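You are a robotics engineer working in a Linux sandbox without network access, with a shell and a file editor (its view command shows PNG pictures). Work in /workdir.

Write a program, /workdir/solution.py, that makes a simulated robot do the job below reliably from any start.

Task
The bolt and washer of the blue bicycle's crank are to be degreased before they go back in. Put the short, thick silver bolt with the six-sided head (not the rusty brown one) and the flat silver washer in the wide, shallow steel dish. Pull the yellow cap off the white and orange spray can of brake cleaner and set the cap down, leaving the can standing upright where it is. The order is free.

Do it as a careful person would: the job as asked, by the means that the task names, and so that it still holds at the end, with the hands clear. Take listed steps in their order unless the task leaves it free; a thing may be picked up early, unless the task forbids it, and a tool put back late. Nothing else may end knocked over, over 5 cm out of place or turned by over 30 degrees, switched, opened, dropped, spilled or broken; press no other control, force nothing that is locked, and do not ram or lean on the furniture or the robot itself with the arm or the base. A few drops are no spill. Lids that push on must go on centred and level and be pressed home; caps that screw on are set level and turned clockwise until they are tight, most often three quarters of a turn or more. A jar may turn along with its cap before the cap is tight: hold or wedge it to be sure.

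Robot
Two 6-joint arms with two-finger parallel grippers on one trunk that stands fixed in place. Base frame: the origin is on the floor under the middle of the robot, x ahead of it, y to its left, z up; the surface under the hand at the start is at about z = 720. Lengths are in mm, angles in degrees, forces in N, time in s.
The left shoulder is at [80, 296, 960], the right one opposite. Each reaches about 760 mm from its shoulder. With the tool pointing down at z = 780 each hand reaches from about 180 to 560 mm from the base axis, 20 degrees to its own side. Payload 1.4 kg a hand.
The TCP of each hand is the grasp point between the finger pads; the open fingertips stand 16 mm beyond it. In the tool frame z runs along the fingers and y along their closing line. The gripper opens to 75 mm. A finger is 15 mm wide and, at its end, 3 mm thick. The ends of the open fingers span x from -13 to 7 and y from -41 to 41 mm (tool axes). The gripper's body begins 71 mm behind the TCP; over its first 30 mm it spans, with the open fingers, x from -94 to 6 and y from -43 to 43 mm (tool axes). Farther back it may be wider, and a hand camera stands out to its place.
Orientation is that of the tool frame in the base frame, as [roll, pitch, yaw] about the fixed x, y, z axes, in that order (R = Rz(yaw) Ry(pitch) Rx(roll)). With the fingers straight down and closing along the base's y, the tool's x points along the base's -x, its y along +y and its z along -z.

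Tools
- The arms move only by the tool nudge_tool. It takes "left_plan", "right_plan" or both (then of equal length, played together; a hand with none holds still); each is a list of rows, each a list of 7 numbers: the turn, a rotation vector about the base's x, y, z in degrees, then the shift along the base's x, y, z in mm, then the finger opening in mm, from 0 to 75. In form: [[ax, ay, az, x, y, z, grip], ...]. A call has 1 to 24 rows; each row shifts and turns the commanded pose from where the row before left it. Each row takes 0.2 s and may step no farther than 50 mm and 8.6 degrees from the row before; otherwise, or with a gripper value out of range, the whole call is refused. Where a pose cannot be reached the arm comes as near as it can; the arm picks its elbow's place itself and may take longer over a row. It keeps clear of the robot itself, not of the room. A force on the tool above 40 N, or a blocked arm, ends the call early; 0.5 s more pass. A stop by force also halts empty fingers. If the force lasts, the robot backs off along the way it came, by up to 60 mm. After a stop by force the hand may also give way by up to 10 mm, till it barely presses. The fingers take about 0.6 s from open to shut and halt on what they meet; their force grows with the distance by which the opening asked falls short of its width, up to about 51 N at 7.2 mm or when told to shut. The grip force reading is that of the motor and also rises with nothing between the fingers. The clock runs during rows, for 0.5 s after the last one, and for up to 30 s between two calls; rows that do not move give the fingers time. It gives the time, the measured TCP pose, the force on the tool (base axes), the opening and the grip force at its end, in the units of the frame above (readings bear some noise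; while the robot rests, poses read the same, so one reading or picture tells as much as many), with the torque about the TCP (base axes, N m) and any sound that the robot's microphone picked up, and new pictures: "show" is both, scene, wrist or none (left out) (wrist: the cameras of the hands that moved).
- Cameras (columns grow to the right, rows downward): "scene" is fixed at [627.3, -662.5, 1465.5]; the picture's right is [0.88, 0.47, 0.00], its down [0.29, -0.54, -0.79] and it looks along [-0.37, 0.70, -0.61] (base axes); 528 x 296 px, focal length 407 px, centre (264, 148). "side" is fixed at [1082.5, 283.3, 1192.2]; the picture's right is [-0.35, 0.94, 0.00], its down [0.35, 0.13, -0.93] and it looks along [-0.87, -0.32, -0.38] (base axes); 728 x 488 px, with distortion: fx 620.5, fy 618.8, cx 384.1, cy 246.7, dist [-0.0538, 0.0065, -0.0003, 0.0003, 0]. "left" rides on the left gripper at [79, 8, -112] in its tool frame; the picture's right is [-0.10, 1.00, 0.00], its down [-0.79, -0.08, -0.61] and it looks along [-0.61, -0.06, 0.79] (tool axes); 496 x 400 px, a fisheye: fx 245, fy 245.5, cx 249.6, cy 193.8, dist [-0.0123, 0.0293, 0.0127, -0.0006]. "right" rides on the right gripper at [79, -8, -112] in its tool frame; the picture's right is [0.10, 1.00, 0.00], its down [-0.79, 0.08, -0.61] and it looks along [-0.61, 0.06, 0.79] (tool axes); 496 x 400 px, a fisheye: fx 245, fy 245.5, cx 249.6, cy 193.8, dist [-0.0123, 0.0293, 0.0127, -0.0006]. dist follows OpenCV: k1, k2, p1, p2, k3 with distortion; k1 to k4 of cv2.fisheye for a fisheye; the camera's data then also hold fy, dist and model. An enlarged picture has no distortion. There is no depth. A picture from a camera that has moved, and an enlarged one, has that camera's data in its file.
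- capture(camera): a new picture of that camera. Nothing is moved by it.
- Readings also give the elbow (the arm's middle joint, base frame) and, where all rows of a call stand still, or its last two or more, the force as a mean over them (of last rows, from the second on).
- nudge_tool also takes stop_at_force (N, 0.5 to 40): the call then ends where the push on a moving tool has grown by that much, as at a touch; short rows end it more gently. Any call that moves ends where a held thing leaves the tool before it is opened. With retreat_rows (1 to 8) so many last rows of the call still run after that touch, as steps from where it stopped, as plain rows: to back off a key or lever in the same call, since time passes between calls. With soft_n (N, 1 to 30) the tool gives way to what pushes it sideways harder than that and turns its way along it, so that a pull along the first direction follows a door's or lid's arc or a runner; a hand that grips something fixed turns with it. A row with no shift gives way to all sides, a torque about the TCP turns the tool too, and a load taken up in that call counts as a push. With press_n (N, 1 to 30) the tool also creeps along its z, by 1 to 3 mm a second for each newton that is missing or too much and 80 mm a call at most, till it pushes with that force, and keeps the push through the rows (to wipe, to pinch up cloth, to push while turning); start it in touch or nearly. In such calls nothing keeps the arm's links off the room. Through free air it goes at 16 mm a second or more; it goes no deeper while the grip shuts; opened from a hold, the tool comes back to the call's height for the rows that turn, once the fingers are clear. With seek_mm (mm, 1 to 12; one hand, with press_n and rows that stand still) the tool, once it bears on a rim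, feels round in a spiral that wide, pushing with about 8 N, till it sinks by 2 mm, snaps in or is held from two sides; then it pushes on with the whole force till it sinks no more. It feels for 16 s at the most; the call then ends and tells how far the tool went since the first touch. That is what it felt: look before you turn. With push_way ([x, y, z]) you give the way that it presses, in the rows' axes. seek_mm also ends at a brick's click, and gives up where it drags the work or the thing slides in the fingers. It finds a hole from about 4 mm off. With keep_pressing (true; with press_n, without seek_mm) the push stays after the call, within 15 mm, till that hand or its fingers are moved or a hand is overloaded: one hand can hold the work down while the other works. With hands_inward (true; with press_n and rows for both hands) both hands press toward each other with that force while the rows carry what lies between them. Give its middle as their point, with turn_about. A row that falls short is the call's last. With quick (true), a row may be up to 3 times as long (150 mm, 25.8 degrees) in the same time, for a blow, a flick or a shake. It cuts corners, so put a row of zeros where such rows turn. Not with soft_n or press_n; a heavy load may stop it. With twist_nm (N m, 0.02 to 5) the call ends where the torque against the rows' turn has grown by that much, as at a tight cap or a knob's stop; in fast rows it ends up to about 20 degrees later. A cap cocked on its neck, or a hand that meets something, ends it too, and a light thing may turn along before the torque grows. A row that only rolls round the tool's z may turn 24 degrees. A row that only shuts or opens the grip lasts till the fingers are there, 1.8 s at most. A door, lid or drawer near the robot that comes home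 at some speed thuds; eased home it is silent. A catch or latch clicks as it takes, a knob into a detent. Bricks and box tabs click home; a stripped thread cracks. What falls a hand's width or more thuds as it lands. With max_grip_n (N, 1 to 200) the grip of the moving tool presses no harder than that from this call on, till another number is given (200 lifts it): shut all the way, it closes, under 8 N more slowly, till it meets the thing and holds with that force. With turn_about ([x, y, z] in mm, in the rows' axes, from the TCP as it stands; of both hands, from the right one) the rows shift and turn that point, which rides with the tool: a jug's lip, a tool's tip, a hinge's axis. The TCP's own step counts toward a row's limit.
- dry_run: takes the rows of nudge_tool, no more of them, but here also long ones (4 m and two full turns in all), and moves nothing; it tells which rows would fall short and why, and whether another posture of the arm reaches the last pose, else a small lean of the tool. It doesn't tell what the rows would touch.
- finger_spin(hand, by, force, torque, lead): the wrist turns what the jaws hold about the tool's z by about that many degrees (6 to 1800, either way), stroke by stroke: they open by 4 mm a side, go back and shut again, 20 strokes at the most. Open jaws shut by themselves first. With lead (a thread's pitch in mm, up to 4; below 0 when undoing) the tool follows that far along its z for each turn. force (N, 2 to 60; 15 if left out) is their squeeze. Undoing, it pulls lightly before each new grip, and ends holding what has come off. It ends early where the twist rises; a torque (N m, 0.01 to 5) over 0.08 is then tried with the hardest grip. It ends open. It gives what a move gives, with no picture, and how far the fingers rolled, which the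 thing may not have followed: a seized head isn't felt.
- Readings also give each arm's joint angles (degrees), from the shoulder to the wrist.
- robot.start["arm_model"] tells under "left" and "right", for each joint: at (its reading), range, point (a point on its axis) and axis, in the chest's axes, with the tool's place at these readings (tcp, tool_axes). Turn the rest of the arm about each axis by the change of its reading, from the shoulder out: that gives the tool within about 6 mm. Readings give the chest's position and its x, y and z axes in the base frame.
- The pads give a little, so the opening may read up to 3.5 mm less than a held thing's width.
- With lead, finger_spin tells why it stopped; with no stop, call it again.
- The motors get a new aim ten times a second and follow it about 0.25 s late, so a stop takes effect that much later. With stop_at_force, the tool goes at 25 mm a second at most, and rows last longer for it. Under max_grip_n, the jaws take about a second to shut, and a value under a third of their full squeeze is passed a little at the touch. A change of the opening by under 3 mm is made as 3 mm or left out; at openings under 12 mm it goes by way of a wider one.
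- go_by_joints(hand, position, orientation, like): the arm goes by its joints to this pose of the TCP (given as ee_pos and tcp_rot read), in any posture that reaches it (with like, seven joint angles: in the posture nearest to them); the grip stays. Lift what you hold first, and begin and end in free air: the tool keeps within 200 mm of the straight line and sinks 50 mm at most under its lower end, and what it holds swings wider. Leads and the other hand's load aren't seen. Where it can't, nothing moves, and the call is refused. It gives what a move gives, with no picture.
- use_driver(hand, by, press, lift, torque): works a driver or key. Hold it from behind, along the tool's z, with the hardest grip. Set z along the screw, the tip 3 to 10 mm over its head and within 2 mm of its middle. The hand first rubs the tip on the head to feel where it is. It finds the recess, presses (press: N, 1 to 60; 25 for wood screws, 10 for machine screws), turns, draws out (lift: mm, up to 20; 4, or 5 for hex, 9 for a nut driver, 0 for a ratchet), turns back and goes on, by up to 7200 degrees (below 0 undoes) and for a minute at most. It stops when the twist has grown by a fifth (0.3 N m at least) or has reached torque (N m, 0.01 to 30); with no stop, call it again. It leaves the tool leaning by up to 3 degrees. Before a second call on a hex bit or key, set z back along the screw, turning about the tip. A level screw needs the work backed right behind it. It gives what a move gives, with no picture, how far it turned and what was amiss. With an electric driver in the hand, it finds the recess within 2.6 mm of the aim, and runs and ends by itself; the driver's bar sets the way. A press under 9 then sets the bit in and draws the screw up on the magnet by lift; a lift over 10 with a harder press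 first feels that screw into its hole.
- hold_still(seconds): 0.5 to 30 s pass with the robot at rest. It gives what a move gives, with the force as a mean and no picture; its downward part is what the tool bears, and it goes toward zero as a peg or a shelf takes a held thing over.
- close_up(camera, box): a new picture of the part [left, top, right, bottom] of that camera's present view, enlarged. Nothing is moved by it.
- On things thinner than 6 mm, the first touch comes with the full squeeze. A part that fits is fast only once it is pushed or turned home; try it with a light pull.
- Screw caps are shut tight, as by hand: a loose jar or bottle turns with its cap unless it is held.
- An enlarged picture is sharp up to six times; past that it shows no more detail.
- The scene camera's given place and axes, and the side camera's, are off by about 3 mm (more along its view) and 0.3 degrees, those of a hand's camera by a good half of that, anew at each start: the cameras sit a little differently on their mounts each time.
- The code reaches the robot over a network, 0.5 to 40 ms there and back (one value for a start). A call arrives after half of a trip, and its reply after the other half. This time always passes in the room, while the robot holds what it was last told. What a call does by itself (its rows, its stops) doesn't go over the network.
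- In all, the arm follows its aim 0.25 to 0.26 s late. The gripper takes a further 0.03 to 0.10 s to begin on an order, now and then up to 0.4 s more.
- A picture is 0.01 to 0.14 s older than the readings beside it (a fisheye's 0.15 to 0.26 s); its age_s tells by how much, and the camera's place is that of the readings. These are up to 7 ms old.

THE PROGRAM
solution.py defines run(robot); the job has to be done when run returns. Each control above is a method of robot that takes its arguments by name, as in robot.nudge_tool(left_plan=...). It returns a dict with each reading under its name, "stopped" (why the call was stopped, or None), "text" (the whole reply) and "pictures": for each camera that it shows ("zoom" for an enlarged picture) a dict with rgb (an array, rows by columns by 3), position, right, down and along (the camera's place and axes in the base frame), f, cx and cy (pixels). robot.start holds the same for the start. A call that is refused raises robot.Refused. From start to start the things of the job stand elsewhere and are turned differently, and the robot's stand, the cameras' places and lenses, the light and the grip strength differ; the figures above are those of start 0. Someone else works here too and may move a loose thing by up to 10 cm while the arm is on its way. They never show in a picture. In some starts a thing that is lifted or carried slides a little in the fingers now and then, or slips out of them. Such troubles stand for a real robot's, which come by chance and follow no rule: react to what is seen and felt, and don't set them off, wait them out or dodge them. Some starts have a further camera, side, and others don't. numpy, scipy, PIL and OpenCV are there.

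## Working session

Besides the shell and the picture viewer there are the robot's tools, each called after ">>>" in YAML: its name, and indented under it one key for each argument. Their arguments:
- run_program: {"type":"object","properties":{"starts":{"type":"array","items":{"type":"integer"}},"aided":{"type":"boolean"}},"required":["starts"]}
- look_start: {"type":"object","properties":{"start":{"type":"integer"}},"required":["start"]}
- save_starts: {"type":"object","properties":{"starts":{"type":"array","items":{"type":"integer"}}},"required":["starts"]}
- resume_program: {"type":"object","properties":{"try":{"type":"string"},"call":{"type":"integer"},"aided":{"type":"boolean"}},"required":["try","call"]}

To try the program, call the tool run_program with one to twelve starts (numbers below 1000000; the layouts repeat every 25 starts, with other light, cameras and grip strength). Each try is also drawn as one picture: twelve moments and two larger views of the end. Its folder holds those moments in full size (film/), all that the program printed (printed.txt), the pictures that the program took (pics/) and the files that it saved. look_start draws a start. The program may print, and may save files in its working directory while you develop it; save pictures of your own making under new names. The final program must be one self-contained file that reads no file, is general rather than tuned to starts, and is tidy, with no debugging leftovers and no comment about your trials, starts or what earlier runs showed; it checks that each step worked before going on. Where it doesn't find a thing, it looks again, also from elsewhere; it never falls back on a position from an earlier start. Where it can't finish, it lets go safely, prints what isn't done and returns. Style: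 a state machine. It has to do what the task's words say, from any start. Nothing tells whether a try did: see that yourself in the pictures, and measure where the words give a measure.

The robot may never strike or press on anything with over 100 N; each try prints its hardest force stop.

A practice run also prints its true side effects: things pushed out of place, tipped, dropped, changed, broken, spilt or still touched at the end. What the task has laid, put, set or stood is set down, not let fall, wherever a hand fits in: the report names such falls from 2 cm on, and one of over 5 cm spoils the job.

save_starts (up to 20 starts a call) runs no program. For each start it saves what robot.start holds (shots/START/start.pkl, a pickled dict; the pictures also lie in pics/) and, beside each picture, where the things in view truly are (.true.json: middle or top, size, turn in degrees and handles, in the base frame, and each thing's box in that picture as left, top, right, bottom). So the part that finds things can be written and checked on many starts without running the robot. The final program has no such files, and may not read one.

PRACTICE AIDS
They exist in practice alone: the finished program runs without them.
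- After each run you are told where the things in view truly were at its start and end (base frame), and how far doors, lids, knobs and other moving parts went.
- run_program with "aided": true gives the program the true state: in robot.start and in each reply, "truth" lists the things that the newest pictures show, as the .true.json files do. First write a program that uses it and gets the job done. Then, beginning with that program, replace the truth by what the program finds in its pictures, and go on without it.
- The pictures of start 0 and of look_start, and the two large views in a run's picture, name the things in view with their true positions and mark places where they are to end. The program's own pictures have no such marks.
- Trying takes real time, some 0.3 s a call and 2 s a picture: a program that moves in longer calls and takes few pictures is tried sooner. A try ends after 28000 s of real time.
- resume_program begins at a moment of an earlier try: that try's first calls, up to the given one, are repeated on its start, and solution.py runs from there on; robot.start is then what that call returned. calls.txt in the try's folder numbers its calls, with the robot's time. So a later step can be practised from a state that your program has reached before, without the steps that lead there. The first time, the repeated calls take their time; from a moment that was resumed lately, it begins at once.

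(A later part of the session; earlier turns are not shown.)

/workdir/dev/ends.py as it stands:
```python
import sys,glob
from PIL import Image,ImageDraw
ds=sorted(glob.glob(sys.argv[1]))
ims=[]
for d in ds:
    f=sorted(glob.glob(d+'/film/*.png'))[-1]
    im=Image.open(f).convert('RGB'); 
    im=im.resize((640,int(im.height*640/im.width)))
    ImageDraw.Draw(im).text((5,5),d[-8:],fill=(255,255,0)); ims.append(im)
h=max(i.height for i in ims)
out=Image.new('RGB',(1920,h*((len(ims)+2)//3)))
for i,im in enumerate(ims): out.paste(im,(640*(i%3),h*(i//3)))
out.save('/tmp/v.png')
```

>>> run_program:
  starts: [240,241,242,243,244,245,246,247]

```text
start 240: the program ran to its end; ended at 334 s after 320 calls; force stops 0; side effects: none; picture: runs/065_start240/film.png
truly, at the start (base frame, mm): crank bolt middle [433.0, -260.0, 732.0], turned -180.0 degrees; parts dish middle [426.0, 252.0, 741.0], turned -117.0 degrees; 22 mm washer middle [282.0, 104.0, 721.0], turned -33.0 degrees; brake cleaner can middle [502.0, -123.0, 801.0], turned -11.0 degrees; lid middle [502.0, -123.0, 873.0], turned -11.0 degrees; pliers handle middle [627.0, -264.0, 725.0], turned to 0.0 degrees (shut 0.0, open 28.0); screwdriver middle [658.0, 110.0, 728.0], turned -152.0 degrees; black pliers middle [625.0, -275.0, 725.0], turned 10.0 degrees
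truly, at the end (base frame, mm): crank bolt middle [441.0, 235.0, 745.0], turned 124.0 degrees; parts dish middle [426.0, 252.0, 741.0], turned -117.0 degrees; 22 mm washer middle [409.0, 253.0, 735.0], turned -9.0 degrees; brake cleaner can middle [502.0, -123.0, 801.0], turned -9.0 degrees; open tin middle [280.0, -590.0, 757.0], turned -90.0 degrees; lid middle [424.0, -175.0, 743.0], turned -77.0 degrees; grease brush middle [338.0, 698.0, 726.0], turned -6.0 degrees; 13 mm spanner middle [591.0, -390.0, 723.0], turned -177.0 degrees; red pliers middle [622.0, -342.0, 726.0], turned 2.0 degrees; pliers handle middle [618.0, -320.0, 726.0], turned to 0.0 degrees (shut 0.0, open 28.0); pedal middle [363.0, -741.0, 730.0], turned -10.0 degrees; black pliers middle [625.0, -275.0, 725.0], turned 10.0 degrees; pedal platform middle [360.0, -754.0, 730.0], turned to 0.0 degrees (shut 0.0, open 360.0)
truly, parts that move: pliers handle turns from 0 (shut) to 28 (open) degrees: 0 at the start, 0 to 0 on the way, 0 at the end; pliers handle turns from 0 (shut) to 28 (open) degrees: 0 at the start, 0 to 0 on the way, 0 at the end; pliers handle turns from 0 (shut) to 28 (open) degrees: 0 at the start, 0 to 0 on the way, 0 at the end; pedal platform turns from 0 (shut) to 360 (open) degrees: 0 at the start, 0 to 0 on the way, 0 at the end; twist shifter turns from 0 (shut) to 100 (open) degrees: 0 at the start, 0 to 0 on the way, 0 at the end; bell lever turns from 0 (shut) to 35 (open) degrees: -0 at the start, -0 to -0 on the way, -0 at the end; rear brake lever turns from 0 (shut) to 20 (open) degrees: -0 at the start, -0 to -0 on the way, -0 at the end

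start 241: the program ran to its end; ended at 332 s after 312 calls; force stops 0; side effects: none; picture: runs/065_start241/film.png
truly, at the start (base frame, mm): crank bolt middle [367.0, -114.0, 732.0], turned 153.0 degrees; parts dish middle [391.0, 223.0, 741.0], turned 125.0 degrees; 22 mm washer middle [240.0, 152.0, 721.0], turned 53.0 degrees; brake cleaner can middle [512.0, 63.0, 801.0], turned -120.0 degrees; lid middle [512.0, 63.0, 873.0], turned -120.0 degrees; screwdriver middle [658.0, 160.0, 728.0], turned -152.0 degrees
truly, at the end (base frame, mm): crank bolt middle [384.0, 155.0, 746.0], turned 169.0 degrees; parts dish middle [355.0, 174.0, 741.0], turned 127.0 degrees; 22 mm washer middle [346.0, 172.0, 735.0], turned 97.0 degrees; brake cleaner can middle [512.0, 64.0, 801.0], turned -120.0 degrees; open tin middle [280.0, -540.0, 757.0], turned -90.0 degrees; pedal middle [363.0, -691.0, 730.0], turned -10.0 degrees; 13 mm spanner middle [591.0, -340.0, 723.0], turned -177.0 degrees; pedal platform middle [360.0, -704.0, 730.0], turned to 0.0 degrees (shut 0.0, open 360.0); lid middle [548.0, 176.0, 743.0], turned -70.0 degrees; red pliers middle [623.0, -292.0, 726.0], turned 2.0 degrees; grease brush middle [338.0, 748.0, 726.0], turned -6.0 degrees; pliers handle middle [618.0, -270.0, 726.0], turned to 0.0 degrees (shut 0.0, open 28.0)
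truly, parts that move: pliers handle turns from 0 (shut) to 28 (open) degrees: 0 at the start, 0 to 0 on the way, 0 at the end; pliers handle turns from 0 (shut) to 28 (open) degrees: 0 at the start, 0 to 0 on the way, 0 at the end; pedal platform turns from 0 (shut) to 360 (open) degrees: 0 at the start, 0 to 0 on the way, 0 at the end; pliers handle turns from 0 (shut) to 28 (open) degrees: 0 at the start, 0 to 0 on the way, 0 at the end

start 242: the program ran to its end; ended at 330 s after 318 calls; force stops 0; side effects: none; picture: runs/065_start242/film.png
truly, at the start (base frame, mm): crank bolt middle [373.0, -102.0, 732.0], turned -35.0 degrees; parts dish middle [398.0, 294.0, 741.0], turned -174.0 degrees; 22 mm washer middle [298.0, 190.0, 721.0], turned -32.0 degrees; brake cleaner can middle [531.0, 94.0, 801.0], turned -172.0 degrees; open tin middle [280.0, -540.0, 757.0], turned -90.0 degrees; lid middle [531.0, 94.0, 873.0], turned -172.0 degrees; pedal middle [363.0, -691.0, 730.0], turned -10.0 degrees; 13 mm spanner middle [591.0, -340.0, 723.0], turned -177.0 degrees; pedal platform middle [360.0, -704.0, 730.0], turned to 0.0 degrees (shut 0.0, open 360.0); screwdriver middle [658.0, 160.0, 728.0], turned -152.0 degrees; red pliers middle [623.0, -292.0, 726.0], turned 2.0 degrees; pliers handle middle [618.0, -270.0, 726.0], turned to 0.0 degrees (shut 0.0, open 28.0)
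truly, at the end (base frame, mm): crank bolt middle [416.0, 285.0, 746.0], turned 15.0 degrees; parts dish middle [398.0, 294.0, 741.0], turned -174.0 degrees; 22 mm washer middle [383.0, 295.0, 735.0], turned 1.0 degrees; brake cleaner can middle [532.0, 95.0, 801.0], turned -172.0 degrees; open tin middle [280.0, -540.0, 757.0], turned -90.0 degrees; pedal middle [363.0, -691.0, 730.0], turned -10.0 degrees; lid middle [442.0, 127.0, 743.0], turned -109.0 degrees; 13 mm spanner middle [591.0, -340.0, 723.0], turned -177.0 degrees; pedal platform middle [360.0, -704.0, 730.0], turned to 0.0 degrees (shut 0.0, open 360.0); red pliers middle [623.0, -292.0, 726.0], turned 2.0 degrees; pliers handle middle [618.0, -270.0, 726.0], turned to 0.0 degrees (shut 0.0, open 28.0); grease brush middle [338.0, 748.0, 726.0], turned -6.0 degrees
truly, parts that move: pedal platform turns from 0 (shut) to 360 (open) degrees: 0 at the start, 0 to 0 on the way, 0 at the end; pliers handle turns from 0 (shut) to 28 (open) degrees: 0 at the start, 0 to 0 on the way, 0 at the end; pliers handle turns from 0 (shut) to 28 (open) degrees: 0 at the start, 0 to 0 on the way, 0 at the end; pliers handle turns from 0 (shut) to 28 (open) degrees: 0 at the start, 0 to 0 on the way, 0 at the end; twist shifter turns from 0 (shut) to 100 (open) degrees: 0 at the start, 0 to 0 on the way, 0 at the end

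start 243: the program ran to its end; ended at 336 s after 323 calls; force stops 0; side effects: none; picture: runs/065_start243/film.png
truly, at the start (base frame, mm): crank bolt middle [444.0, -46.0, 732.0], turned -8.0 degrees; parts dish middle [472.0, 275.0, 741.0], turned 80.0 degrees; 22 mm washer middle [366.0, 93.0, 721.0], turned -11.0 degrees; brake cleaner can middle [535.0, 37.0, 801.0], turned -107.0 degrees; open tin middle [330.0, -540.0, 757.0], turned -90.0 degrees; lid middle [535.0, 37.0, 873.0], turned -107.0 degrees; pedal middle [413.0, -691.0, 730.0], turned -10.0 degrees; pedal platform middle [410.0, -704.0, 730.0], turned to 0.0 degrees (shut 0.0, open 360.0); screwdriver middle [708.0, 160.0, 728.0], turned -152.0 degrees; 13 mm spanner middle [641.0, -340.0, 723.0], turned -177.0 degrees
truly, at the end (base frame, mm): crank bolt middle [506.0, 274.0, 746.0], turned 30.0 degrees; parts dish middle [472.0, 275.0, 741.0], turned 80.0 degrees; 22 mm washer middle [463.0, 274.0, 735.0], turned -3.0 degrees; brake cleaner can middle [536.0, 37.0, 801.0], turned -107.0 degrees; open tin middle [330.0, -540.0, 757.0], turned -90.0 degrees; pedal middle [413.0, -691.0, 730.0], turned -10.0 degrees; lid middle [483.0, 121.0, 743.0], turned -37.0 degrees; pedal platform middle [410.0, -704.0, 730.0], turned to 0.0 degrees (shut 0.0, open 360.0); 13 mm spanner middle [641.0, -340.0, 723.0], turned -177.0 degrees; grease brush middle [388.0, 748.0, 726.0], turned -6.0 degrees
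truly, parts that move: pedal platform turns from 0 (shut) to 360 (open) degrees: 0 at the start, 0 to 0 on the way, 0 at the end; pliers handle turns from 0 (shut) to 28 (open) degrees: 0 at the start, 0 to 0 on the way, 0 at the end; pliers handle turns from 0 (shut) to 28 (open) degrees: 0 at the start, 0 to 0 on the way, 0 at the end; pliers handle turns from 0 (shut) to 28 (open) degrees: 0 at the start, 0 to 0 on the way, 0 at the end; twist shifter turns from 0 (shut) to 100 (open) degrees: 0 at the start, 0 to 0 on the way, 0 at the end

start 244: the program ran to its end; ended at 508 s after 475 calls; force stops 0; side effects: none; picture: runs/065_start244/film.png
truly, at the start (base frame, mm): crank bolt middle [368.0, -225.0, 732.0], turned 88.0 degrees; parts dish middle [538.0, 224.0, 741.0], turned 121.0 degrees; 22 mm washer middle [562.0, 56.0, 721.0], turned -1.0 degrees; brake cleaner can middle [459.0, -43.0, 801.0], turned 17.0 degrees; lid middle [459.0, -43.0, 873.0], turned 17.0 degrees
truly, at the end (base frame, mm): crank bolt middle [521.0, 223.0, 745.0], turned 115.0 degrees; parts dish middle [538.0, 224.0, 741.0], turned 121.0 degrees; 22 mm washer middle [561.0, 225.0, 735.0], turned -9.0 degrees; brake cleaner can middle [460.0, -43.0, 801.0], turned 17.0 degrees; open tin middle [380.0, -540.0, 757.0], turned -90.0 degrees; lid middle [424.0, -136.0, 743.0], turned -51.0 degrees; pedal middle [463.0, -691.0, 730.0], turned -10.0 degrees; pedal platform middle [460.0, -704.0, 730.0], turned to 0.0 degrees (shut 0.0, open 360.0)
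truly, parts that move: pliers handle turns from 0 (shut) to 28 (open) degrees: 0 at the start, 0 to 0 on the way, 0 at the end; pliers handle turns from 0 (shut) to 28 (open) degrees: 0 at the start, 0 to 0 on the way, 0 at the end; pedal platform turns from 0 (shut) to 360 (open) degrees: 0 at the start, 0 to 0 on the way, 0 at the end; pliers handle turns from 0 (shut) to 28 (open) degrees: 0 at the start, 0 to 0 on the way, 0 at the end
approach: the bolt is not where it was

start 245: the program ran to its end; ended at 329 s after 318 calls; force stops 0; side effects: none; picture: runs/065_start245/film.png
truly, at the start (base frame, mm): crank bolt middle [476.0, -116.0, 732.0], turned -126.0 degrees; parts dish middle [469.0, 306.0, 741.0], turned 105.0 degrees; 22 mm washer middle [256.0, 164.0, 721.0], turned 77.0 degrees; brake cleaner can middle [546.0, 83.0, 801.0], turned 6.0 degrees; open tin middle [280.0, -490.0, 757.0], turned -90.0 degrees; lid middle [546.0, 83.0, 873.0], turned 6.0 degrees; pedal middle [363.0, -641.0, 730.0], turned -10.0 degrees; pedal platform middle [360.0, -654.0, 730.0], turned to 0.0 degrees (shut 0.0, open 360.0); 13 mm spanner middle [591.0, -290.0, 723.0], turned -177.0 degrees; screwdriver middle [658.0, 210.0, 728.0], turned -152.0 degrees; red pliers middle [623.0, -242.0, 726.0], turned 2.0 degrees
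truly, at the end (base frame, mm): crank bolt middle [500.0, 305.0, 746.0], turned -79.0 degrees; parts dish middle [469.0, 306.0, 741.0], turned 105.0 degrees; 22 mm washer middle [455.0, 304.0, 735.0], turned 141.0 degrees; brake cleaner can middle [546.0, 84.0, 801.0], turned 7.0 degrees; open tin middle [280.0, -490.0, 757.0], turned -90.0 degrees; pedal middle [363.0, -641.0, 730.0], turned -10.0 degrees; pedal platform middle [360.0, -654.0, 730.0], turned to 0.0 degrees (shut 0.0, open 360.0); lid middle [467.0, 133.0, 743.0], turned 60.0 degrees; 13 mm spanner middle [591.0, -290.0, 723.0], turned -177.0 degrees; red pliers middle [623.0, -242.0, 726.0], turned 2.0 degrees
truly, parts that move: pedal platform turns from 0 (shut) to 360 (open) degrees: 0 at the start, 0 to 0 on the way, 0 at the end; pliers handle turns from 0 (shut) to 28 (open) degrees: 0 at the start, 0 to 0 on the way, 0 at the end; pliers handle turns from 0 (shut) to 28 (open) degrees: 0 at the start, 0 to 0 on the way, 0 at the end; pliers handle turns from 0 (shut) to 28 (open) degrees: 0 at the start, 0 to 0 on the way, 0 at the end

start 246: the program ran to its end; ended at 342 s after 324 calls; force stops 0; side effects: none; picture: runs/065_start246/film.png
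truly, at the start (base frame, mm): crank bolt middle [385.0, -118.0, 732.0], turned 75.0 degrees; parts dish middle [383.0, 126.0, 741.0], turned 74.0 degrees; 22 mm washer middle [352.0, -5.0, 721.0], turned -14.0 degrees; brake cleaner can middle [488.0, -57.0, 801.0], turned 122.0 degrees; lid middle [488.0, -57.0, 873.0], turned 122.0 degrees; pliers handle middle [627.0, -264.0, 725.0], turned to 0.0 degrees (shut 0.0, open 28.0); black pliers middle [625.0, -275.0, 725.0], turned 10.0 degrees; pliers handle middle [618.0, -320.0, 726.0], turned to 0.0 degrees (shut 0.0, open 28.0); screwdriver middle [658.0, 110.0, 728.0], turned -152.0 degrees
truly, at the end (base frame, mm): crank bolt middle [414.0, 106.0, 746.0], turned 94.0 degrees; parts dish middle [383.0, 126.0, 741.0], turned 74.0 degrees; 22 mm washer middle [378.0, 113.0, 735.0], turned -7.0 degrees; brake cleaner can middle [489.0, -57.0, 801.0], turned 122.0 degrees; open tin middle [280.0, -590.0, 757.0], turned -90.0 degrees; lid middle [439.0, -186.0, 743.0], turned 51.0 degrees; 13 mm spanner middle [591.0, -390.0, 723.0], turned -177.0 degrees; grease brush middle [338.0, 698.0, 726.0], turned -6.0 degrees; pedal middle [363.0, -741.0, 730.0], turned -10.0 degrees; red pliers middle [622.0, -342.0, 726.0], turned 2.0 degrees; pliers handle middle [618.0, -320.0, 726.0], turned to 0.0 degrees (shut 0.0, open 28.0); pedal platform middle [360.0, -754.0, 730.0], turned to 0.0 degrees (shut 0.0, open 360.0)
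truly, parts that move: pliers handle turns from 0 (shut) to 28 (open) degrees: 0 at the start, 0 to 0 on the way, 0 at the end; pliers handle turns from 0 (shut) to 28 (open) degrees: 0 at the start, 0 to 0 on the way, 0 at the end; pliers handle turns from 0 (shut) to 28 (open) degrees: 0 at the start, 0 to 0 on the way, 0 at the end; pedal platform turns from 0 (shut) to 360 (open) degrees: 0 at the start, 0 to 0 on the way, 0 at the end

start 247: the program ran to its end; ended at 324 s after 309 calls; force stops 0; side effects: none; picture: runs/065_start247/film.png
truly, at the start (base frame, mm): crank bolt middle [330.0, -110.0, 732.0], turned -2.0 degrees; parts dish middle [398.0, 254.0, 741.0], turned -30.0 degrees; 22 mm washer middle [386.0, 61.0, 721.0], turned 79.0 degrees; brake cleaner can middle [484.0, -73.0, 801.0], turned 123.0 degrees; lid middle [484.0, -73.0, 873.0], turned 123.0 degrees; screwdriver middle [658.0, 161.0, 728.0], turned -152.0 degrees
truly, at the end (base frame, mm): crank bolt middle [415.0, 252.0, 746.0], turned 46.0 degrees; parts dish middle [398.0, 254.0, 741.0], turned -30.0 degrees; 22 mm washer middle [381.0, 252.0, 735.0], turned 113.0 degrees; brake cleaner can middle [484.0, -73.0, 801.0], turned 123.0 degrees; open tin middle [280.0, -540.0, 757.0], turned -90.0 degrees; lid middle [441.0, -177.0, 743.0], turned 57.0 degrees; pedal middle [363.0, -691.0, 730.0], turned -10.0 degrees; 13 mm spanner middle [591.0, -340.0, 723.0], turned -177.0 degrees; pedal platform middle [360.0, -704.0, 730.0], turned to 0.0 degrees (shut 0.0, open 360.0); red pliers middle [623.0, -292.0, 726.0], turned 2.0 degrees; grease brush middle [338.0, 748.0, 726.0], turned -6.0 degrees; pliers handle middle [618.0, -270.0,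 726.0], turned to 0.0 degrees (shut 0.0, open 28.0)
truly, parts that move: pliers handle turns from 0 (shut) to 28 (open) degrees: 0 at the start, 0 to 0 on the way, 0 at the end; pliers handle turns from 0 (shut) to 28 (open) degrees: 0 at the start, 0 to 0 on the way, 0 at the end; pedal platform turns from 0 (shut) to 360 (open) degrees: 0 at the start, 0 to 0 on the way, 0 at the end; pliers handle turns from 0 (shut) to 28 (open) degrees: 0 at the start, 0 to 0 on the way, 0 at the end
```

```bash
cd /workdir && md5sum solution.py dev/final_v3.py && wc -l solution.py && ls runs | tail -12 && python3 dev/ends.py 'runs/065_*'
```

```text
bf25a681470a81b996ce681f20554def  solution.py
bf25a681470a81b996ce681f20554def  dev/final_v3.py
1891 solution.py
064_start31
064_start36
064_start40
064_start44
065_start240
065_start241
065_start242
065_start243
065_start244
065_start245
065_start246
065_start247
```

View /tmp/v.png

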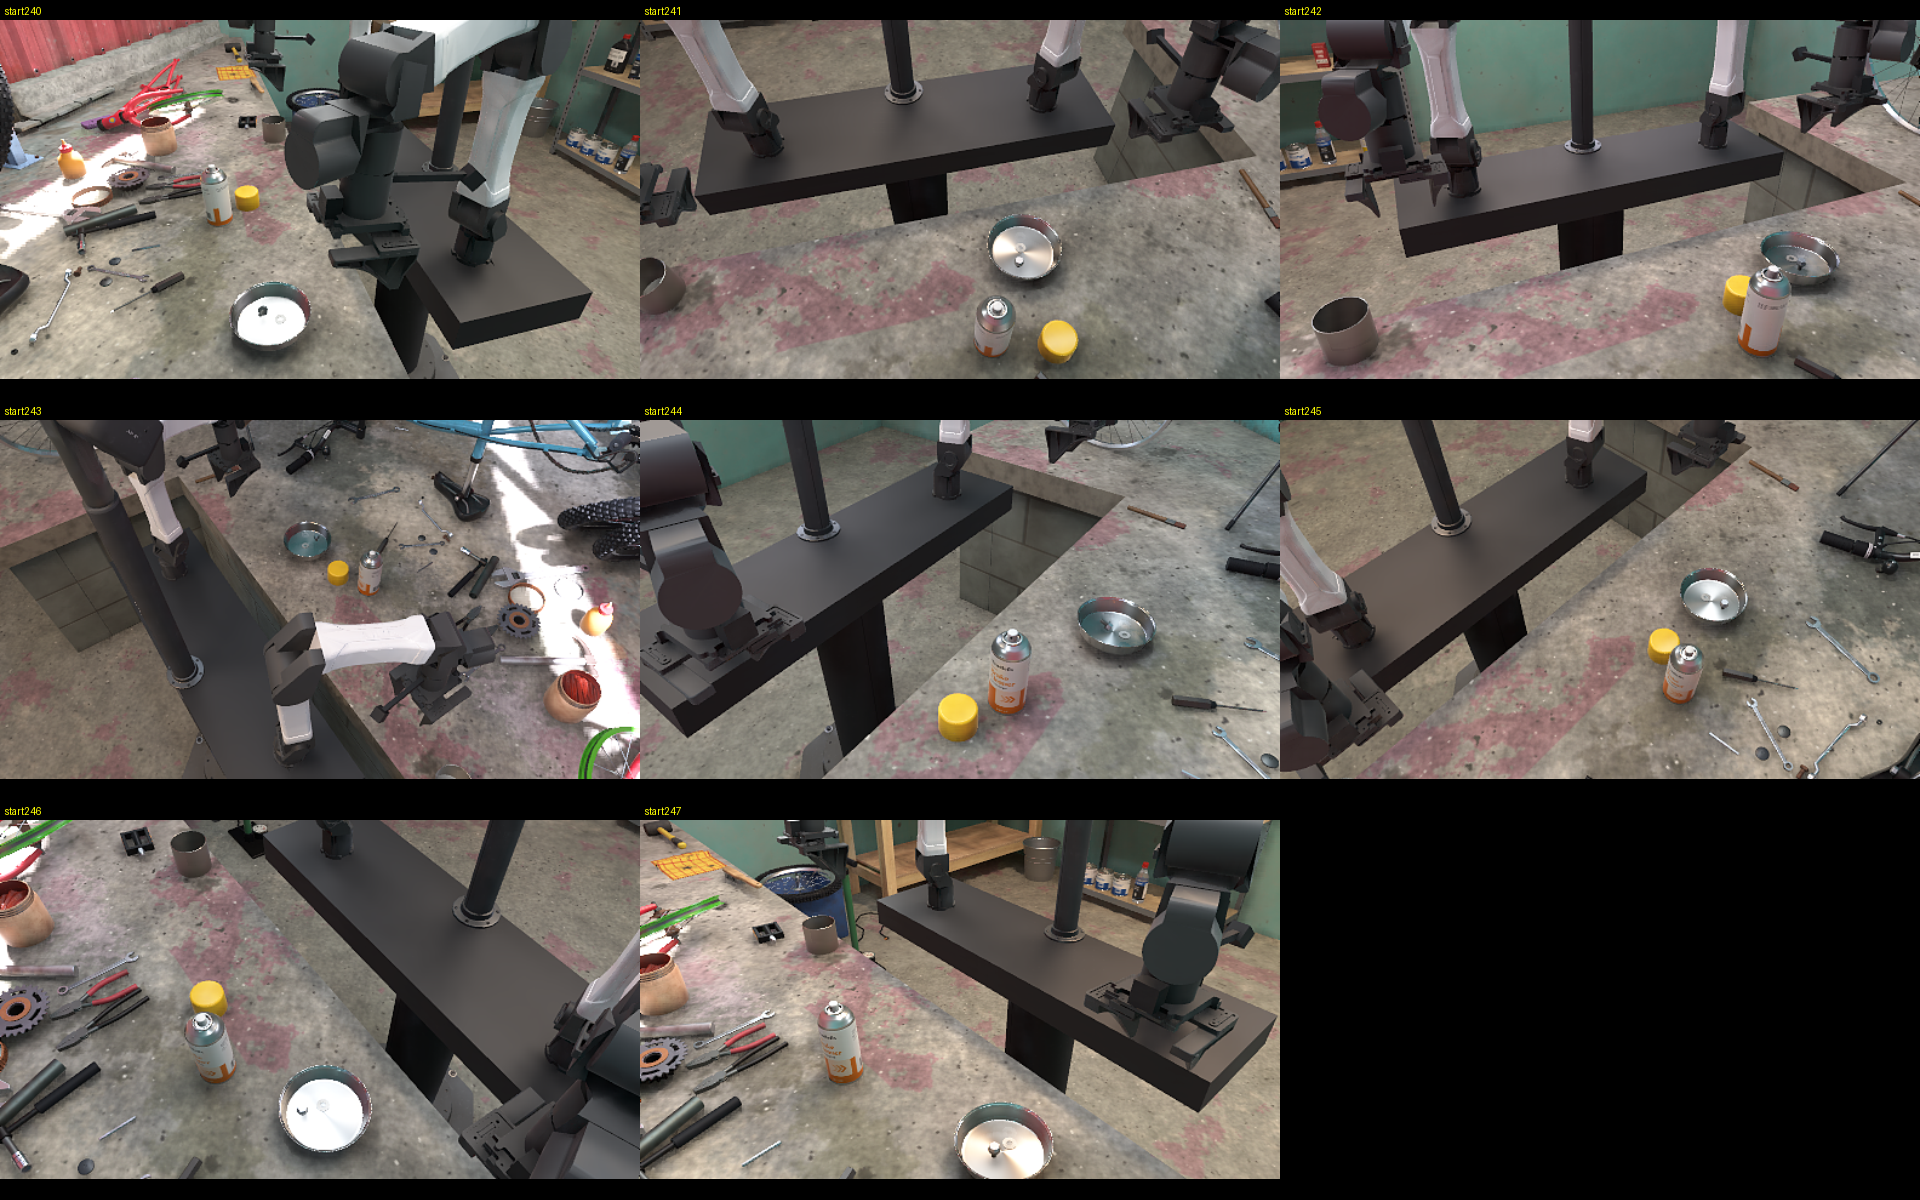

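```bash
cd /workdir && ls runs/065_start247 runs/065_start247/film && cat runs/065_start247/printed.txt | tail -20; ls runs/065_start247/pics | tail -8
```

```text
runs/065_start247:
calls.txt
film
film.png
pics
printed.txt
solution.py

runs/065_start247/film:
00_0s.png
01_28s.png
02_73s.png
03_94s.png
04_123s.png
05_141s.png
06_171s.png
07_226s.png
08_287s.png
09_296s.png
10_320s.png
11_324s.png
308_scene.json
308_scene.png
325_right.json
325_right.png
326_scene.json
326_scene.png
327_scene.json
327_scene.png
```

>>> run_program:
  starts: [248,249,250,251,252,253,254,255]

```text
start 248: the program ran to its end; ended at 426 s after 386 calls; force stops 0; side effects: none; picture: runs/066_start248/film.png
truly, at the start (base frame, mm): crank bolt middle [463.0, -279.0, 732.0], turned 71.0 degrees; parts dish middle [429.0, 279.0, 741.0], turned 6.0 degrees; 22 mm washer middle [455.0, 143.0, 721.0], turned 119.0 degrees; brake cleaner can middle [447.0, -82.0, 801.0], turned -103.0 degrees; open tin middle [330.0, -540.0, 757.0], turned -90.0 degrees; lid middle [447.0, -82.0, 873.0], turned -103.0 degrees; pedal middle [413.0, -691.0, 730.0], turned -10.0 degrees; pedal platform middle [410.0, -704.0, 730.0], turned to 0.0 degrees (shut 0.0, open 360.0)
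truly, at the end (base frame, mm): crank bolt middle [459.0, 281.0, 746.0], turned 160.0 degrees; parts dish middle [429.0, 279.0, 741.0], turned 6.0 degrees; 22 mm washer middle [416.0, 279.0, 735.0], turned 115.0 degrees; brake cleaner can middle [447.0, -82.0, 801.0], turned -103.0 degrees; open tin middle [330.0, -540.0, 757.0], turned -90.0 degrees; lid middle [401.0, -178.0, 743.0], turned -173.0 degrees; pedal middle [413.0, -691.0, 730.0], turned -10.0 degrees; pedal platform middle [410.0, -704.0, 730.0], turned to 0.0 degrees (shut 0.0, open 360.0); 13 mm spanner middle [641.0, -340.0, 723.0], turned -177.0 degrees
truly, parts that move: pedal platform turns from 0 (shut) to 360 (open) degrees: 0 at the start, 0 to 0 on the way, 0 at the end; pliers handle turns from 0 (shut) to 28 (open) degrees: 0 at the start, 0 to 0 on the way, 0 at the end; pliers handle turns from 0 (shut) to 28 (open) degrees: 0 at the start, 0 to 0 on the way, 0 at the end; pliers handle turns from 0 (shut) to 28 (open) degrees: 0 at the start, 0 to 0 on the way, 0 at the end; twist shifter turns from 0 (shut) to 100 (open) degrees: 0 at the start, 0 to 0 on the way, 0 at the end

start 249: the program ran to its end; ended at 336 s after 328 calls; force stops 0; side effects: none; picture: runs/066_start249/film.png
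truly, at the start (base frame, mm): crank bolt middle [318.0, -249.0, 732.0], turned -67.0 degrees; parts dish middle [356.0, 268.0, 741.0], turned -51.0 degrees; 22 mm washer middle [347.0, 35.0, 721.0], turned 80.0 degrees; brake cleaner can middle [409.0, -80.0, 801.0], turned -53.0 degrees; lid middle [409.0, -80.0, 873.0], turned -53.0 degrees; pliers handle middle [627.0, -214.0, 725.0], turned to 0.0 degrees (shut 0.0, open 28.0); 13 mm spanner middle [591.0, -340.0, 723.0], turned -177.0 degrees; pliers handle middle [618.0, -270.0, 726.0], turned to 0.0 degrees (shut 0.0, open 28.0); black pliers middle [625.0, -225.0, 725.0], turned 10.0 degrees; red pliers middle [623.0, -292.0, 726.0], turned 2.0 degrees; open tin middle [280.0, -540.0, 757.0], turned -90.0 degrees; screwdriver middle [658.0, 160.0, 728.0], turned -152.0 degrees
truly, at the end (base frame, mm): crank bolt middle [373.0, 269.0, 746.0], turned -8.0 degrees; parts dish middle [356.0, 268.0, 741.0], turned -51.0 degrees; 22 mm washer middle [338.0, 269.0, 735.0], turned 56.0 degrees; brake cleaner can middle [410.0, -79.0, 801.0], turned -52.0 degrees; open tin middle [280.0, -540.0, 757.0], turned -90.0 degrees; lid middle [379.0, -178.0, 743.0], turned -106.0 degrees; pedal middle [363.0, -691.0, 730.0], turned -10.0 degrees; 13 mm spanner middle [591.0, -340.0, 723.0], turned -177.0 degrees; pedal platform middle [360.0, -704.0, 730.0], turned to 0.0 degrees (shut 0.0, open 360.0); red pliers middle [623.0, -292.0, 726.0], turned 2.0 degrees; pliers handle middle [618.0, -270.0, 726.0], turned to 0.0 degrees (shut 0.0, open 28.0); grease brush middle [338.0, 748.0, 726.0], turned -6.0 degrees
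truly, parts that move: pliers handle turns from 0 (shut) to 28 (open) degrees: 0 at the start, 0 to 0 on the way, 0 at the end; pliers handle turns from 0 (shut) to 28 (open) degrees: 0 at the start, 0 to 0 on the way, 0 at the end; pedal platform turns from 0 (shut) to 360 (open) degrees: 0 at the start, 0 to 0 on the way, 0 at the end; pliers handle turns from 0 (shut) to 28 (open) degrees: 0 at the start, 0 to 0 on the way, 0 at the end

start 250: the program ran to its end; ended at 350 s after 335 calls; force stops 0; side effects: none; picture: runs/066_start250/film.png
truly, at the start (base frame, mm): crank bolt middle [431.0, -80.0, 732.0], turned -37.0 degrees; parts dish middle [476.0, 260.0, 741.0], turned -91.0 degrees; 22 mm washer middle [327.0, 11.0, 721.0], turned -163.0 degrees; brake cleaner can middle [448.0, 107.0, 801.0], turned -168.0 degrees; lid middle [448.0, 107.0, 873.0], turned -168.0 degrees; open tin middle [330.0, -490.0, 757.0], turned -90.0 degrees; pedal middle [413.0, -641.0, 730.0], turned -10.0 degrees; pedal platform middle [410.0, -654.0, 730.0], turned to 0.0 degrees (shut 0.0, open 360.0)
truly, at the end (base frame, mm): crank bolt middle [491.0, 260.0, 746.0], turned 5.0 degrees; parts dish middle [476.0, 260.0, 741.0], turned -91.0 degrees; 22 mm washer middle [457.0, 258.0, 735.0], turned -126.0 degrees; brake cleaner can middle [448.0, 107.0, 801.0], turned -168.0 degrees; open tin middle [330.0, -490.0, 757.0], turned -90.0 degrees; lid middle [367.0, 157.0, 743.0], turned -114.0 degrees; pedal middle [413.0, -641.0, 730.0], turned -10.0 degrees; pedal platform middle [410.0, -654.0, 730.0], turned to 0.0 degrees (shut 0.0, open 360.0); 13 mm spanner middle [641.0, -290.0, 723.0], turned -177.0 degrees
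truly, parts that move: pedal platform turns from 0 (shut) to 360 (open) degrees: 0 at the start, 0 to 0 on the way, 0 at the end; pliers handle turns from 0 (shut) to 28 (open) degrees: 0 at the start, 0 to 0 on the way, 0 at the end; pliers handle turns from 0 (shut) to 28 (open) degrees: 0 at the start, 0 to 0 on the way, 0 at the end; pliers handle turns from 0 (shut) to 28 (open) degrees: 0 at the start, 0 to 0 on the way, 0 at the end

start 251: the program ran to its end; ended at 337 s after 320 calls; force stops 0; side effects: none; picture: runs/066_start251/film.png
truly, at the start (base frame, mm): crank bolt middle [336.0, -286.0, 732.0], turned -34.0 degrees; parts dish middle [479.0, 221.0, 741.0], turned 99.0 degrees; 22 mm washer middle [296.0, 190.0, 721.0], turned -43.0 degrees; brake cleaner can middle [489.0, -81.0, 801.0], turned -46.0 degrees; lid middle [489.0, -81.0, 873.0], turned -46.0 degrees; screwdriver middle [658.0, 160.0, 728.0], turned -152.0 degrees; pliers handle middle [627.0, -214.0, 725.0], turned to 0.0 degrees (shut 0.0, open 28.0); black pliers middle [625.0, -225.0, 725.0], turned 10.0 degrees; pliers handle middle [618.0, -270.0, 726.0], turned to 0.0 degrees (shut 0.0, open 28.0); 13 mm spanner middle [591.0, -340.0, 723.0], turned -177.0 degrees; red pliers middle [623.0, -292.0, 726.0], turned 2.0 degrees
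truly, at the end (base frame, mm): crank bolt middle [510.0, 220.0, 746.0], turned 35.0 degrees; parts dish middle [479.0, 221.0, 741.0], turned 100.0 degrees; 22 mm washer middle [466.0, 222.0, 735.0], turned -10.0 degrees; brake cleaner can middle [489.0, -81.0, 801.0], turned -46.0 degrees; open tin middle [280.0, -540.0, 757.0], turned -90.0 degrees; lid middle [465.0, -198.0, 743.0], turned -124.0 degrees; pedal middle [363.0, -691.0, 730.0], turned -10.0 degrees; 13 mm spanner middle [591.0, -340.0, 723.0], turned -177.0 degrees; pedal platform middle [360.0, -704.0, 730.0], turned to 0.0 degrees (shut 0.0, open 360.0); red pliers middle [623.0, -292.0, 726.0], turned 2.0 degrees; pliers handle middle [618.0, -270.0, 726.0], turned to 0.0 degrees (shut 0.0, open 28.0)
truly, parts that move: pliers handle turns from 0 (shut) to 28 (open) degrees: 0 at the start, 0 to 0 on the way, 0 at the end; pliers handle turns from 0 (shut) to 28 (open) degrees: 0 at the start, 0 to 0 on the way, 0 at the end; pedal platform turns from 0 (shut) to 360 (open) degrees: 0 at the start, 0 to 0 on the way, 0 at the end; pliers handle turns from 0 (shut) to 28 (open) degrees: 0 at the start, 0 to 0 on the way, 0 at the end

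start 252: the program ran to its end; ended at 334 s after 328 calls; force stops 0; side effects: none; picture: runs/066_start252/film.png
truly, at the start (base frame, mm): crank bolt middle [359.0, -163.0, 732.0], turned -7.0 degrees; parts dish middle [378.0, 261.0, 741.0], turned -8.0 degrees; 22 mm washer middle [415.0, 37.0, 721.0], turned 6.0 degrees; brake cleaner can middle [416.0, -100.0, 801.0], turned 93.0 degrees; lid middle [416.0, -100.0, 873.0], turned 93.0 degrees; screwdriver middle [658.0, 160.0, 728.0], turned -152.0 degrees
truly, at the end (base frame, mm): crank bolt middle [407.0, 264.0, 746.0], turned 40.0 degrees; parts dish middle [378.0, 261.0, 741.0], turned -8.0 degrees; 22 mm washer middle [364.0, 262.0, 735.0], turned 53.0 degrees; brake cleaner can middle [417.0, -100.0, 801.0], turned 93.0 degrees; open tin middle [280.0, -540.0, 757.0], turned -90.0 degrees; lid middle [322.0, -108.0, 743.0], turned 65.0 degrees; pedal middle [363.0, -691.0, 730.0], turned -10.0 degrees; 13 mm spanner middle [591.0, -340.0, 723.0], turned -177.0 degrees; pedal platform middle [360.0, -704.0, 730.0], turned to 0.0 degrees (shut 0.0, open 360.0); red pliers middle [623.0, -292.0, 726.0], turned 2.0 degrees; pliers handle middle [618.0, -270.0, 726.0], turned to 0.0 degrees (shut 0.0, open 28.0); grease brush middle [338.0, 748.0, 726.0], turned -6.0 degrees
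truly, parts that move: pliers handle turns from 0 (shut) to 28 (open) degrees: 0 at the start, 0 to 0 on the way, 0 at the end; pliers handle turns from 0 (shut) to 28 (open) degrees: 0 at the start, 0 to 0 on the way, 0 at the end; pedal platform turns from 0 (shut) to 360 (open) degrees: 0 at the start, 0 to 0 on the way, 0 at the end; pliers handle turns from 0 (shut) to 28 (open) degrees: 0 at the start, 0 to 0 on the way, 0 at the end

start 253: the program ran to its end; ended at 336 s after 318 calls; force stops 0; side effects: none; picture: runs/066_start253/film.png
truly, at the start (base frame, mm): crank bolt middle [489.0, -175.0, 732.0], turned 123.0 degrees; parts dish middle [436.0, 224.0, 741.0], turned 122.0 degrees; 22 mm washer middle [288.0, 2.0, 721.0], turned 147.0 degrees; brake cleaner can middle [486.0, 63.0, 801.0], turned 3.0 degrees; lid middle [486.0, 63.0, 873.0], turned 3.0 degrees; open tin middle [280.0, -540.0, 757.0], turned -90.0 degrees; pedal middle [363.0, -691.0, 730.0], turned -10.0 degrees; pedal platform middle [360.0, -704.0, 730.0], turned to 0.0 degrees (shut 0.0, open 360.0); screwdriver middle [658.0, 160.0, 728.0], turned -152.0 degrees; 13 mm spanner middle [591.0, -340.0, 723.0], turned -177.0 degrees
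truly, at the end (base frame, mm): crank bolt middle [475.0, 222.0, 746.0], turned 173.0 degrees; parts dish middle [436.0, 224.0, 741.0], turned 122.0 degrees; 22 mm washer middle [422.0, 222.0, 735.0], turned 169.0 degrees; brake cleaner can middle [487.0, 63.0, 801.0], turned 3.0 degrees; open tin middle [280.0, -540.0, 757.0], turned -90.0 degrees; pedal middle [363.0, -691.0, 730.0], turned -10.0 degrees; 13 mm spanner middle [591.0, -340.0, 723.0], turned -177.0 degrees; pedal platform middle [360.0, -704.0, 730.0], turned to 0.0 degrees (shut 0.0, open 360.0); lid middle [386.0, 73.0, 743.0], turned 56.0 degrees; red pliers middle [623.0, -292.0, 726.0], turned 2.0 degrees; pliers handle middle [618.0, -270.0, 726.0], turned to 0.0 degrees (shut 0.0, open 28.0); grease brush middle [338.0, 748.0, 726.0], turned -6.0 degrees
truly, parts that move: pedal platform turns from 0 (shut) to 360 (open) degrees: 0 at the start, 0 to 0 on the way, 0 at the end; pliers handle turns from 0 (shut) to 28 (open) degrees: 0 at the start, 0 to 0 on the way, 0 at the end; pliers handle turns from 0 (shut) to 28 (open) degrees: 0 at the start, 0 to 0 on the way, 0 at the end; pliers handle turns from 0 (shut) to 28 (open) degrees: 0 at the start, 0 to 0 on the way, 0 at the end

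start 254: the program ran to its end; ended at 341 s after 321 calls; force stops 0; side effects: none; picture: runs/066_start254/film.png
truly, at the start (base frame, mm): crank bolt middle [379.0, -169.0, 732.0], turned 58.0 degrees; parts dish middle [465.0, 194.0, 741.0], turned -90.0 degrees; 22 mm washer middle [309.0, 74.0, 721.0], turned 132.0 degrees; brake cleaner can middle [523.0, 36.0, 801.0], turned -4.0 degrees; open tin middle [280.0, -540.0, 757.0], turned -90.0 degrees; lid middle [523.0, 36.0, 873.0], turned -4.0 degrees; pedal middle [363.0, -691.0, 730.0], turned -10.0 degrees; pedal platform middle [360.0, -704.0, 730.0], turned to 0.0 degrees (shut 0.0, open 360.0); screwdriver middle [658.0, 160.0, 728.0], turned -152.0 degrees; 13 mm spanner middle [591.0, -340.0, 723.0], turned -177.0 degrees
truly, at the end (base frame, mm): crank bolt middle [501.0, 194.0, 746.0], turned 108.0 degrees; parts dish middle [465.0, 194.0, 741.0], turned -90.0 degrees; 22 mm washer middle [452.0, 194.0, 735.0], turned 165.0 degrees; brake cleaner can middle [525.0, 36.0, 801.0], turned -4.0 degrees; open tin middle [280.0, -540.0, 757.0], turned -90.0 degrees; pedal middle [363.0, -691.0, 730.0], turned -10.0 degrees; 13 mm spanner middle [591.0, -340.0, 723.0], turned -177.0 degrees; pedal platform middle [360.0, -704.0, 730.0], turned to 0.0 degrees (shut 0.0, open 360.0); red pliers middle [623.0, -292.0, 726.0], turned 2.0 degrees; grease brush middle [338.0, 748.0, 726.0], turned -6.0 degrees; pliers handle middle [618.0, -270.0, 726.0], turned to 0.0 degrees (shut 0.0, open 28.0)
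truly, parts that move: pedal platform turns from 0 (shut) to 360 (open) degrees: 0 at the start, 0 to 0 on the way, 0 at the end; pliers handle turns from 0 (shut) to 28 (open) degrees: 0 at the start, 0 to 0 on the way, 0 at the end; pliers handle turns from 0 (shut) to 28 (open) degrees: 0 at the start, 0 to 0 on the way, 0 at the end; pliers handle turns from 0 (shut) to 28 (open) degrees: 0 at the start, 0 to 0 on the way, 0 at the end

start 255: the program ran to its end; ended at 343 s after 325 calls; force stops 0; side effects: none; picture: runs/066_start255/film.png
truly, at the start (base frame, mm): crank bolt middle [458.0, -184.0, 732.0], turned -148.0 degrees; parts dish middle [482.0, 191.0, 741.0], turned -72.0 degrees; 22 mm washer middle [579.0, 36.0, 721.0], turned 146.0 degrees; brake cleaner can middle [674.0, -36.0, 801.0], turned -158.0 degrees; lid middle [674.0, -36.0, 873.0], turned -158.0 degrees
truly, at the end (base frame, mm): crank bolt middle [478.0, 179.0, 744.0], turned -132.0 degrees; parts dish middle [482.0, 191.0, 741.0], turned -72.0 degrees; 22 mm washer middle [510.0, 191.0, 735.0], turned 168.0 degrees; brake cleaner can middle [675.0, -36.0, 801.0], turned -158.0 degrees; open tin middle [380.0, -590.0, 757.0], turned -90.0 degrees; grease brush middle [438.0, 698.0, 726.0], turned -6.0 degrees; pedal middle [463.0, -741.0, 730.0], turned -10.0 degrees
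truly, parts that move: pliers handle turns from 0 (shut) to 28 (open) degrees: 0 at the start, 0 to 0 on the way, 0 at the end; pliers handle turns from 0 (shut) to 28 (open) degrees: 0 at the start, 0 to 0 on the way, 0 at the end; pliers handle turns from 0 (shut) to 28 (open) degrees: 0 at the start, 0 to 0 on the way, 0 at the end
```

```bash
cd /workdir && for d in runs/065_* runs/066_*; do echo "== $d"; cat $d/printed.txt; done; python3 dev/ends.py 'runs/066_*'; cmp runs/066_start255/solution.py solution.py && echo same
```

```text
== runs/065_start240
== runs/065_start241
== runs/065_start242
== runs/065_start243
== runs/065_start244
approach: the bolt is not where it was
== runs/065_start245
== runs/065_start246
== runs/065_start247
== runs/066_start248
== runs/066_start249
== runs/066_start250
== runs/066_start251
== runs/066_start252
== runs/066_start253
== runs/066_start254
== runs/066_start255
same
```

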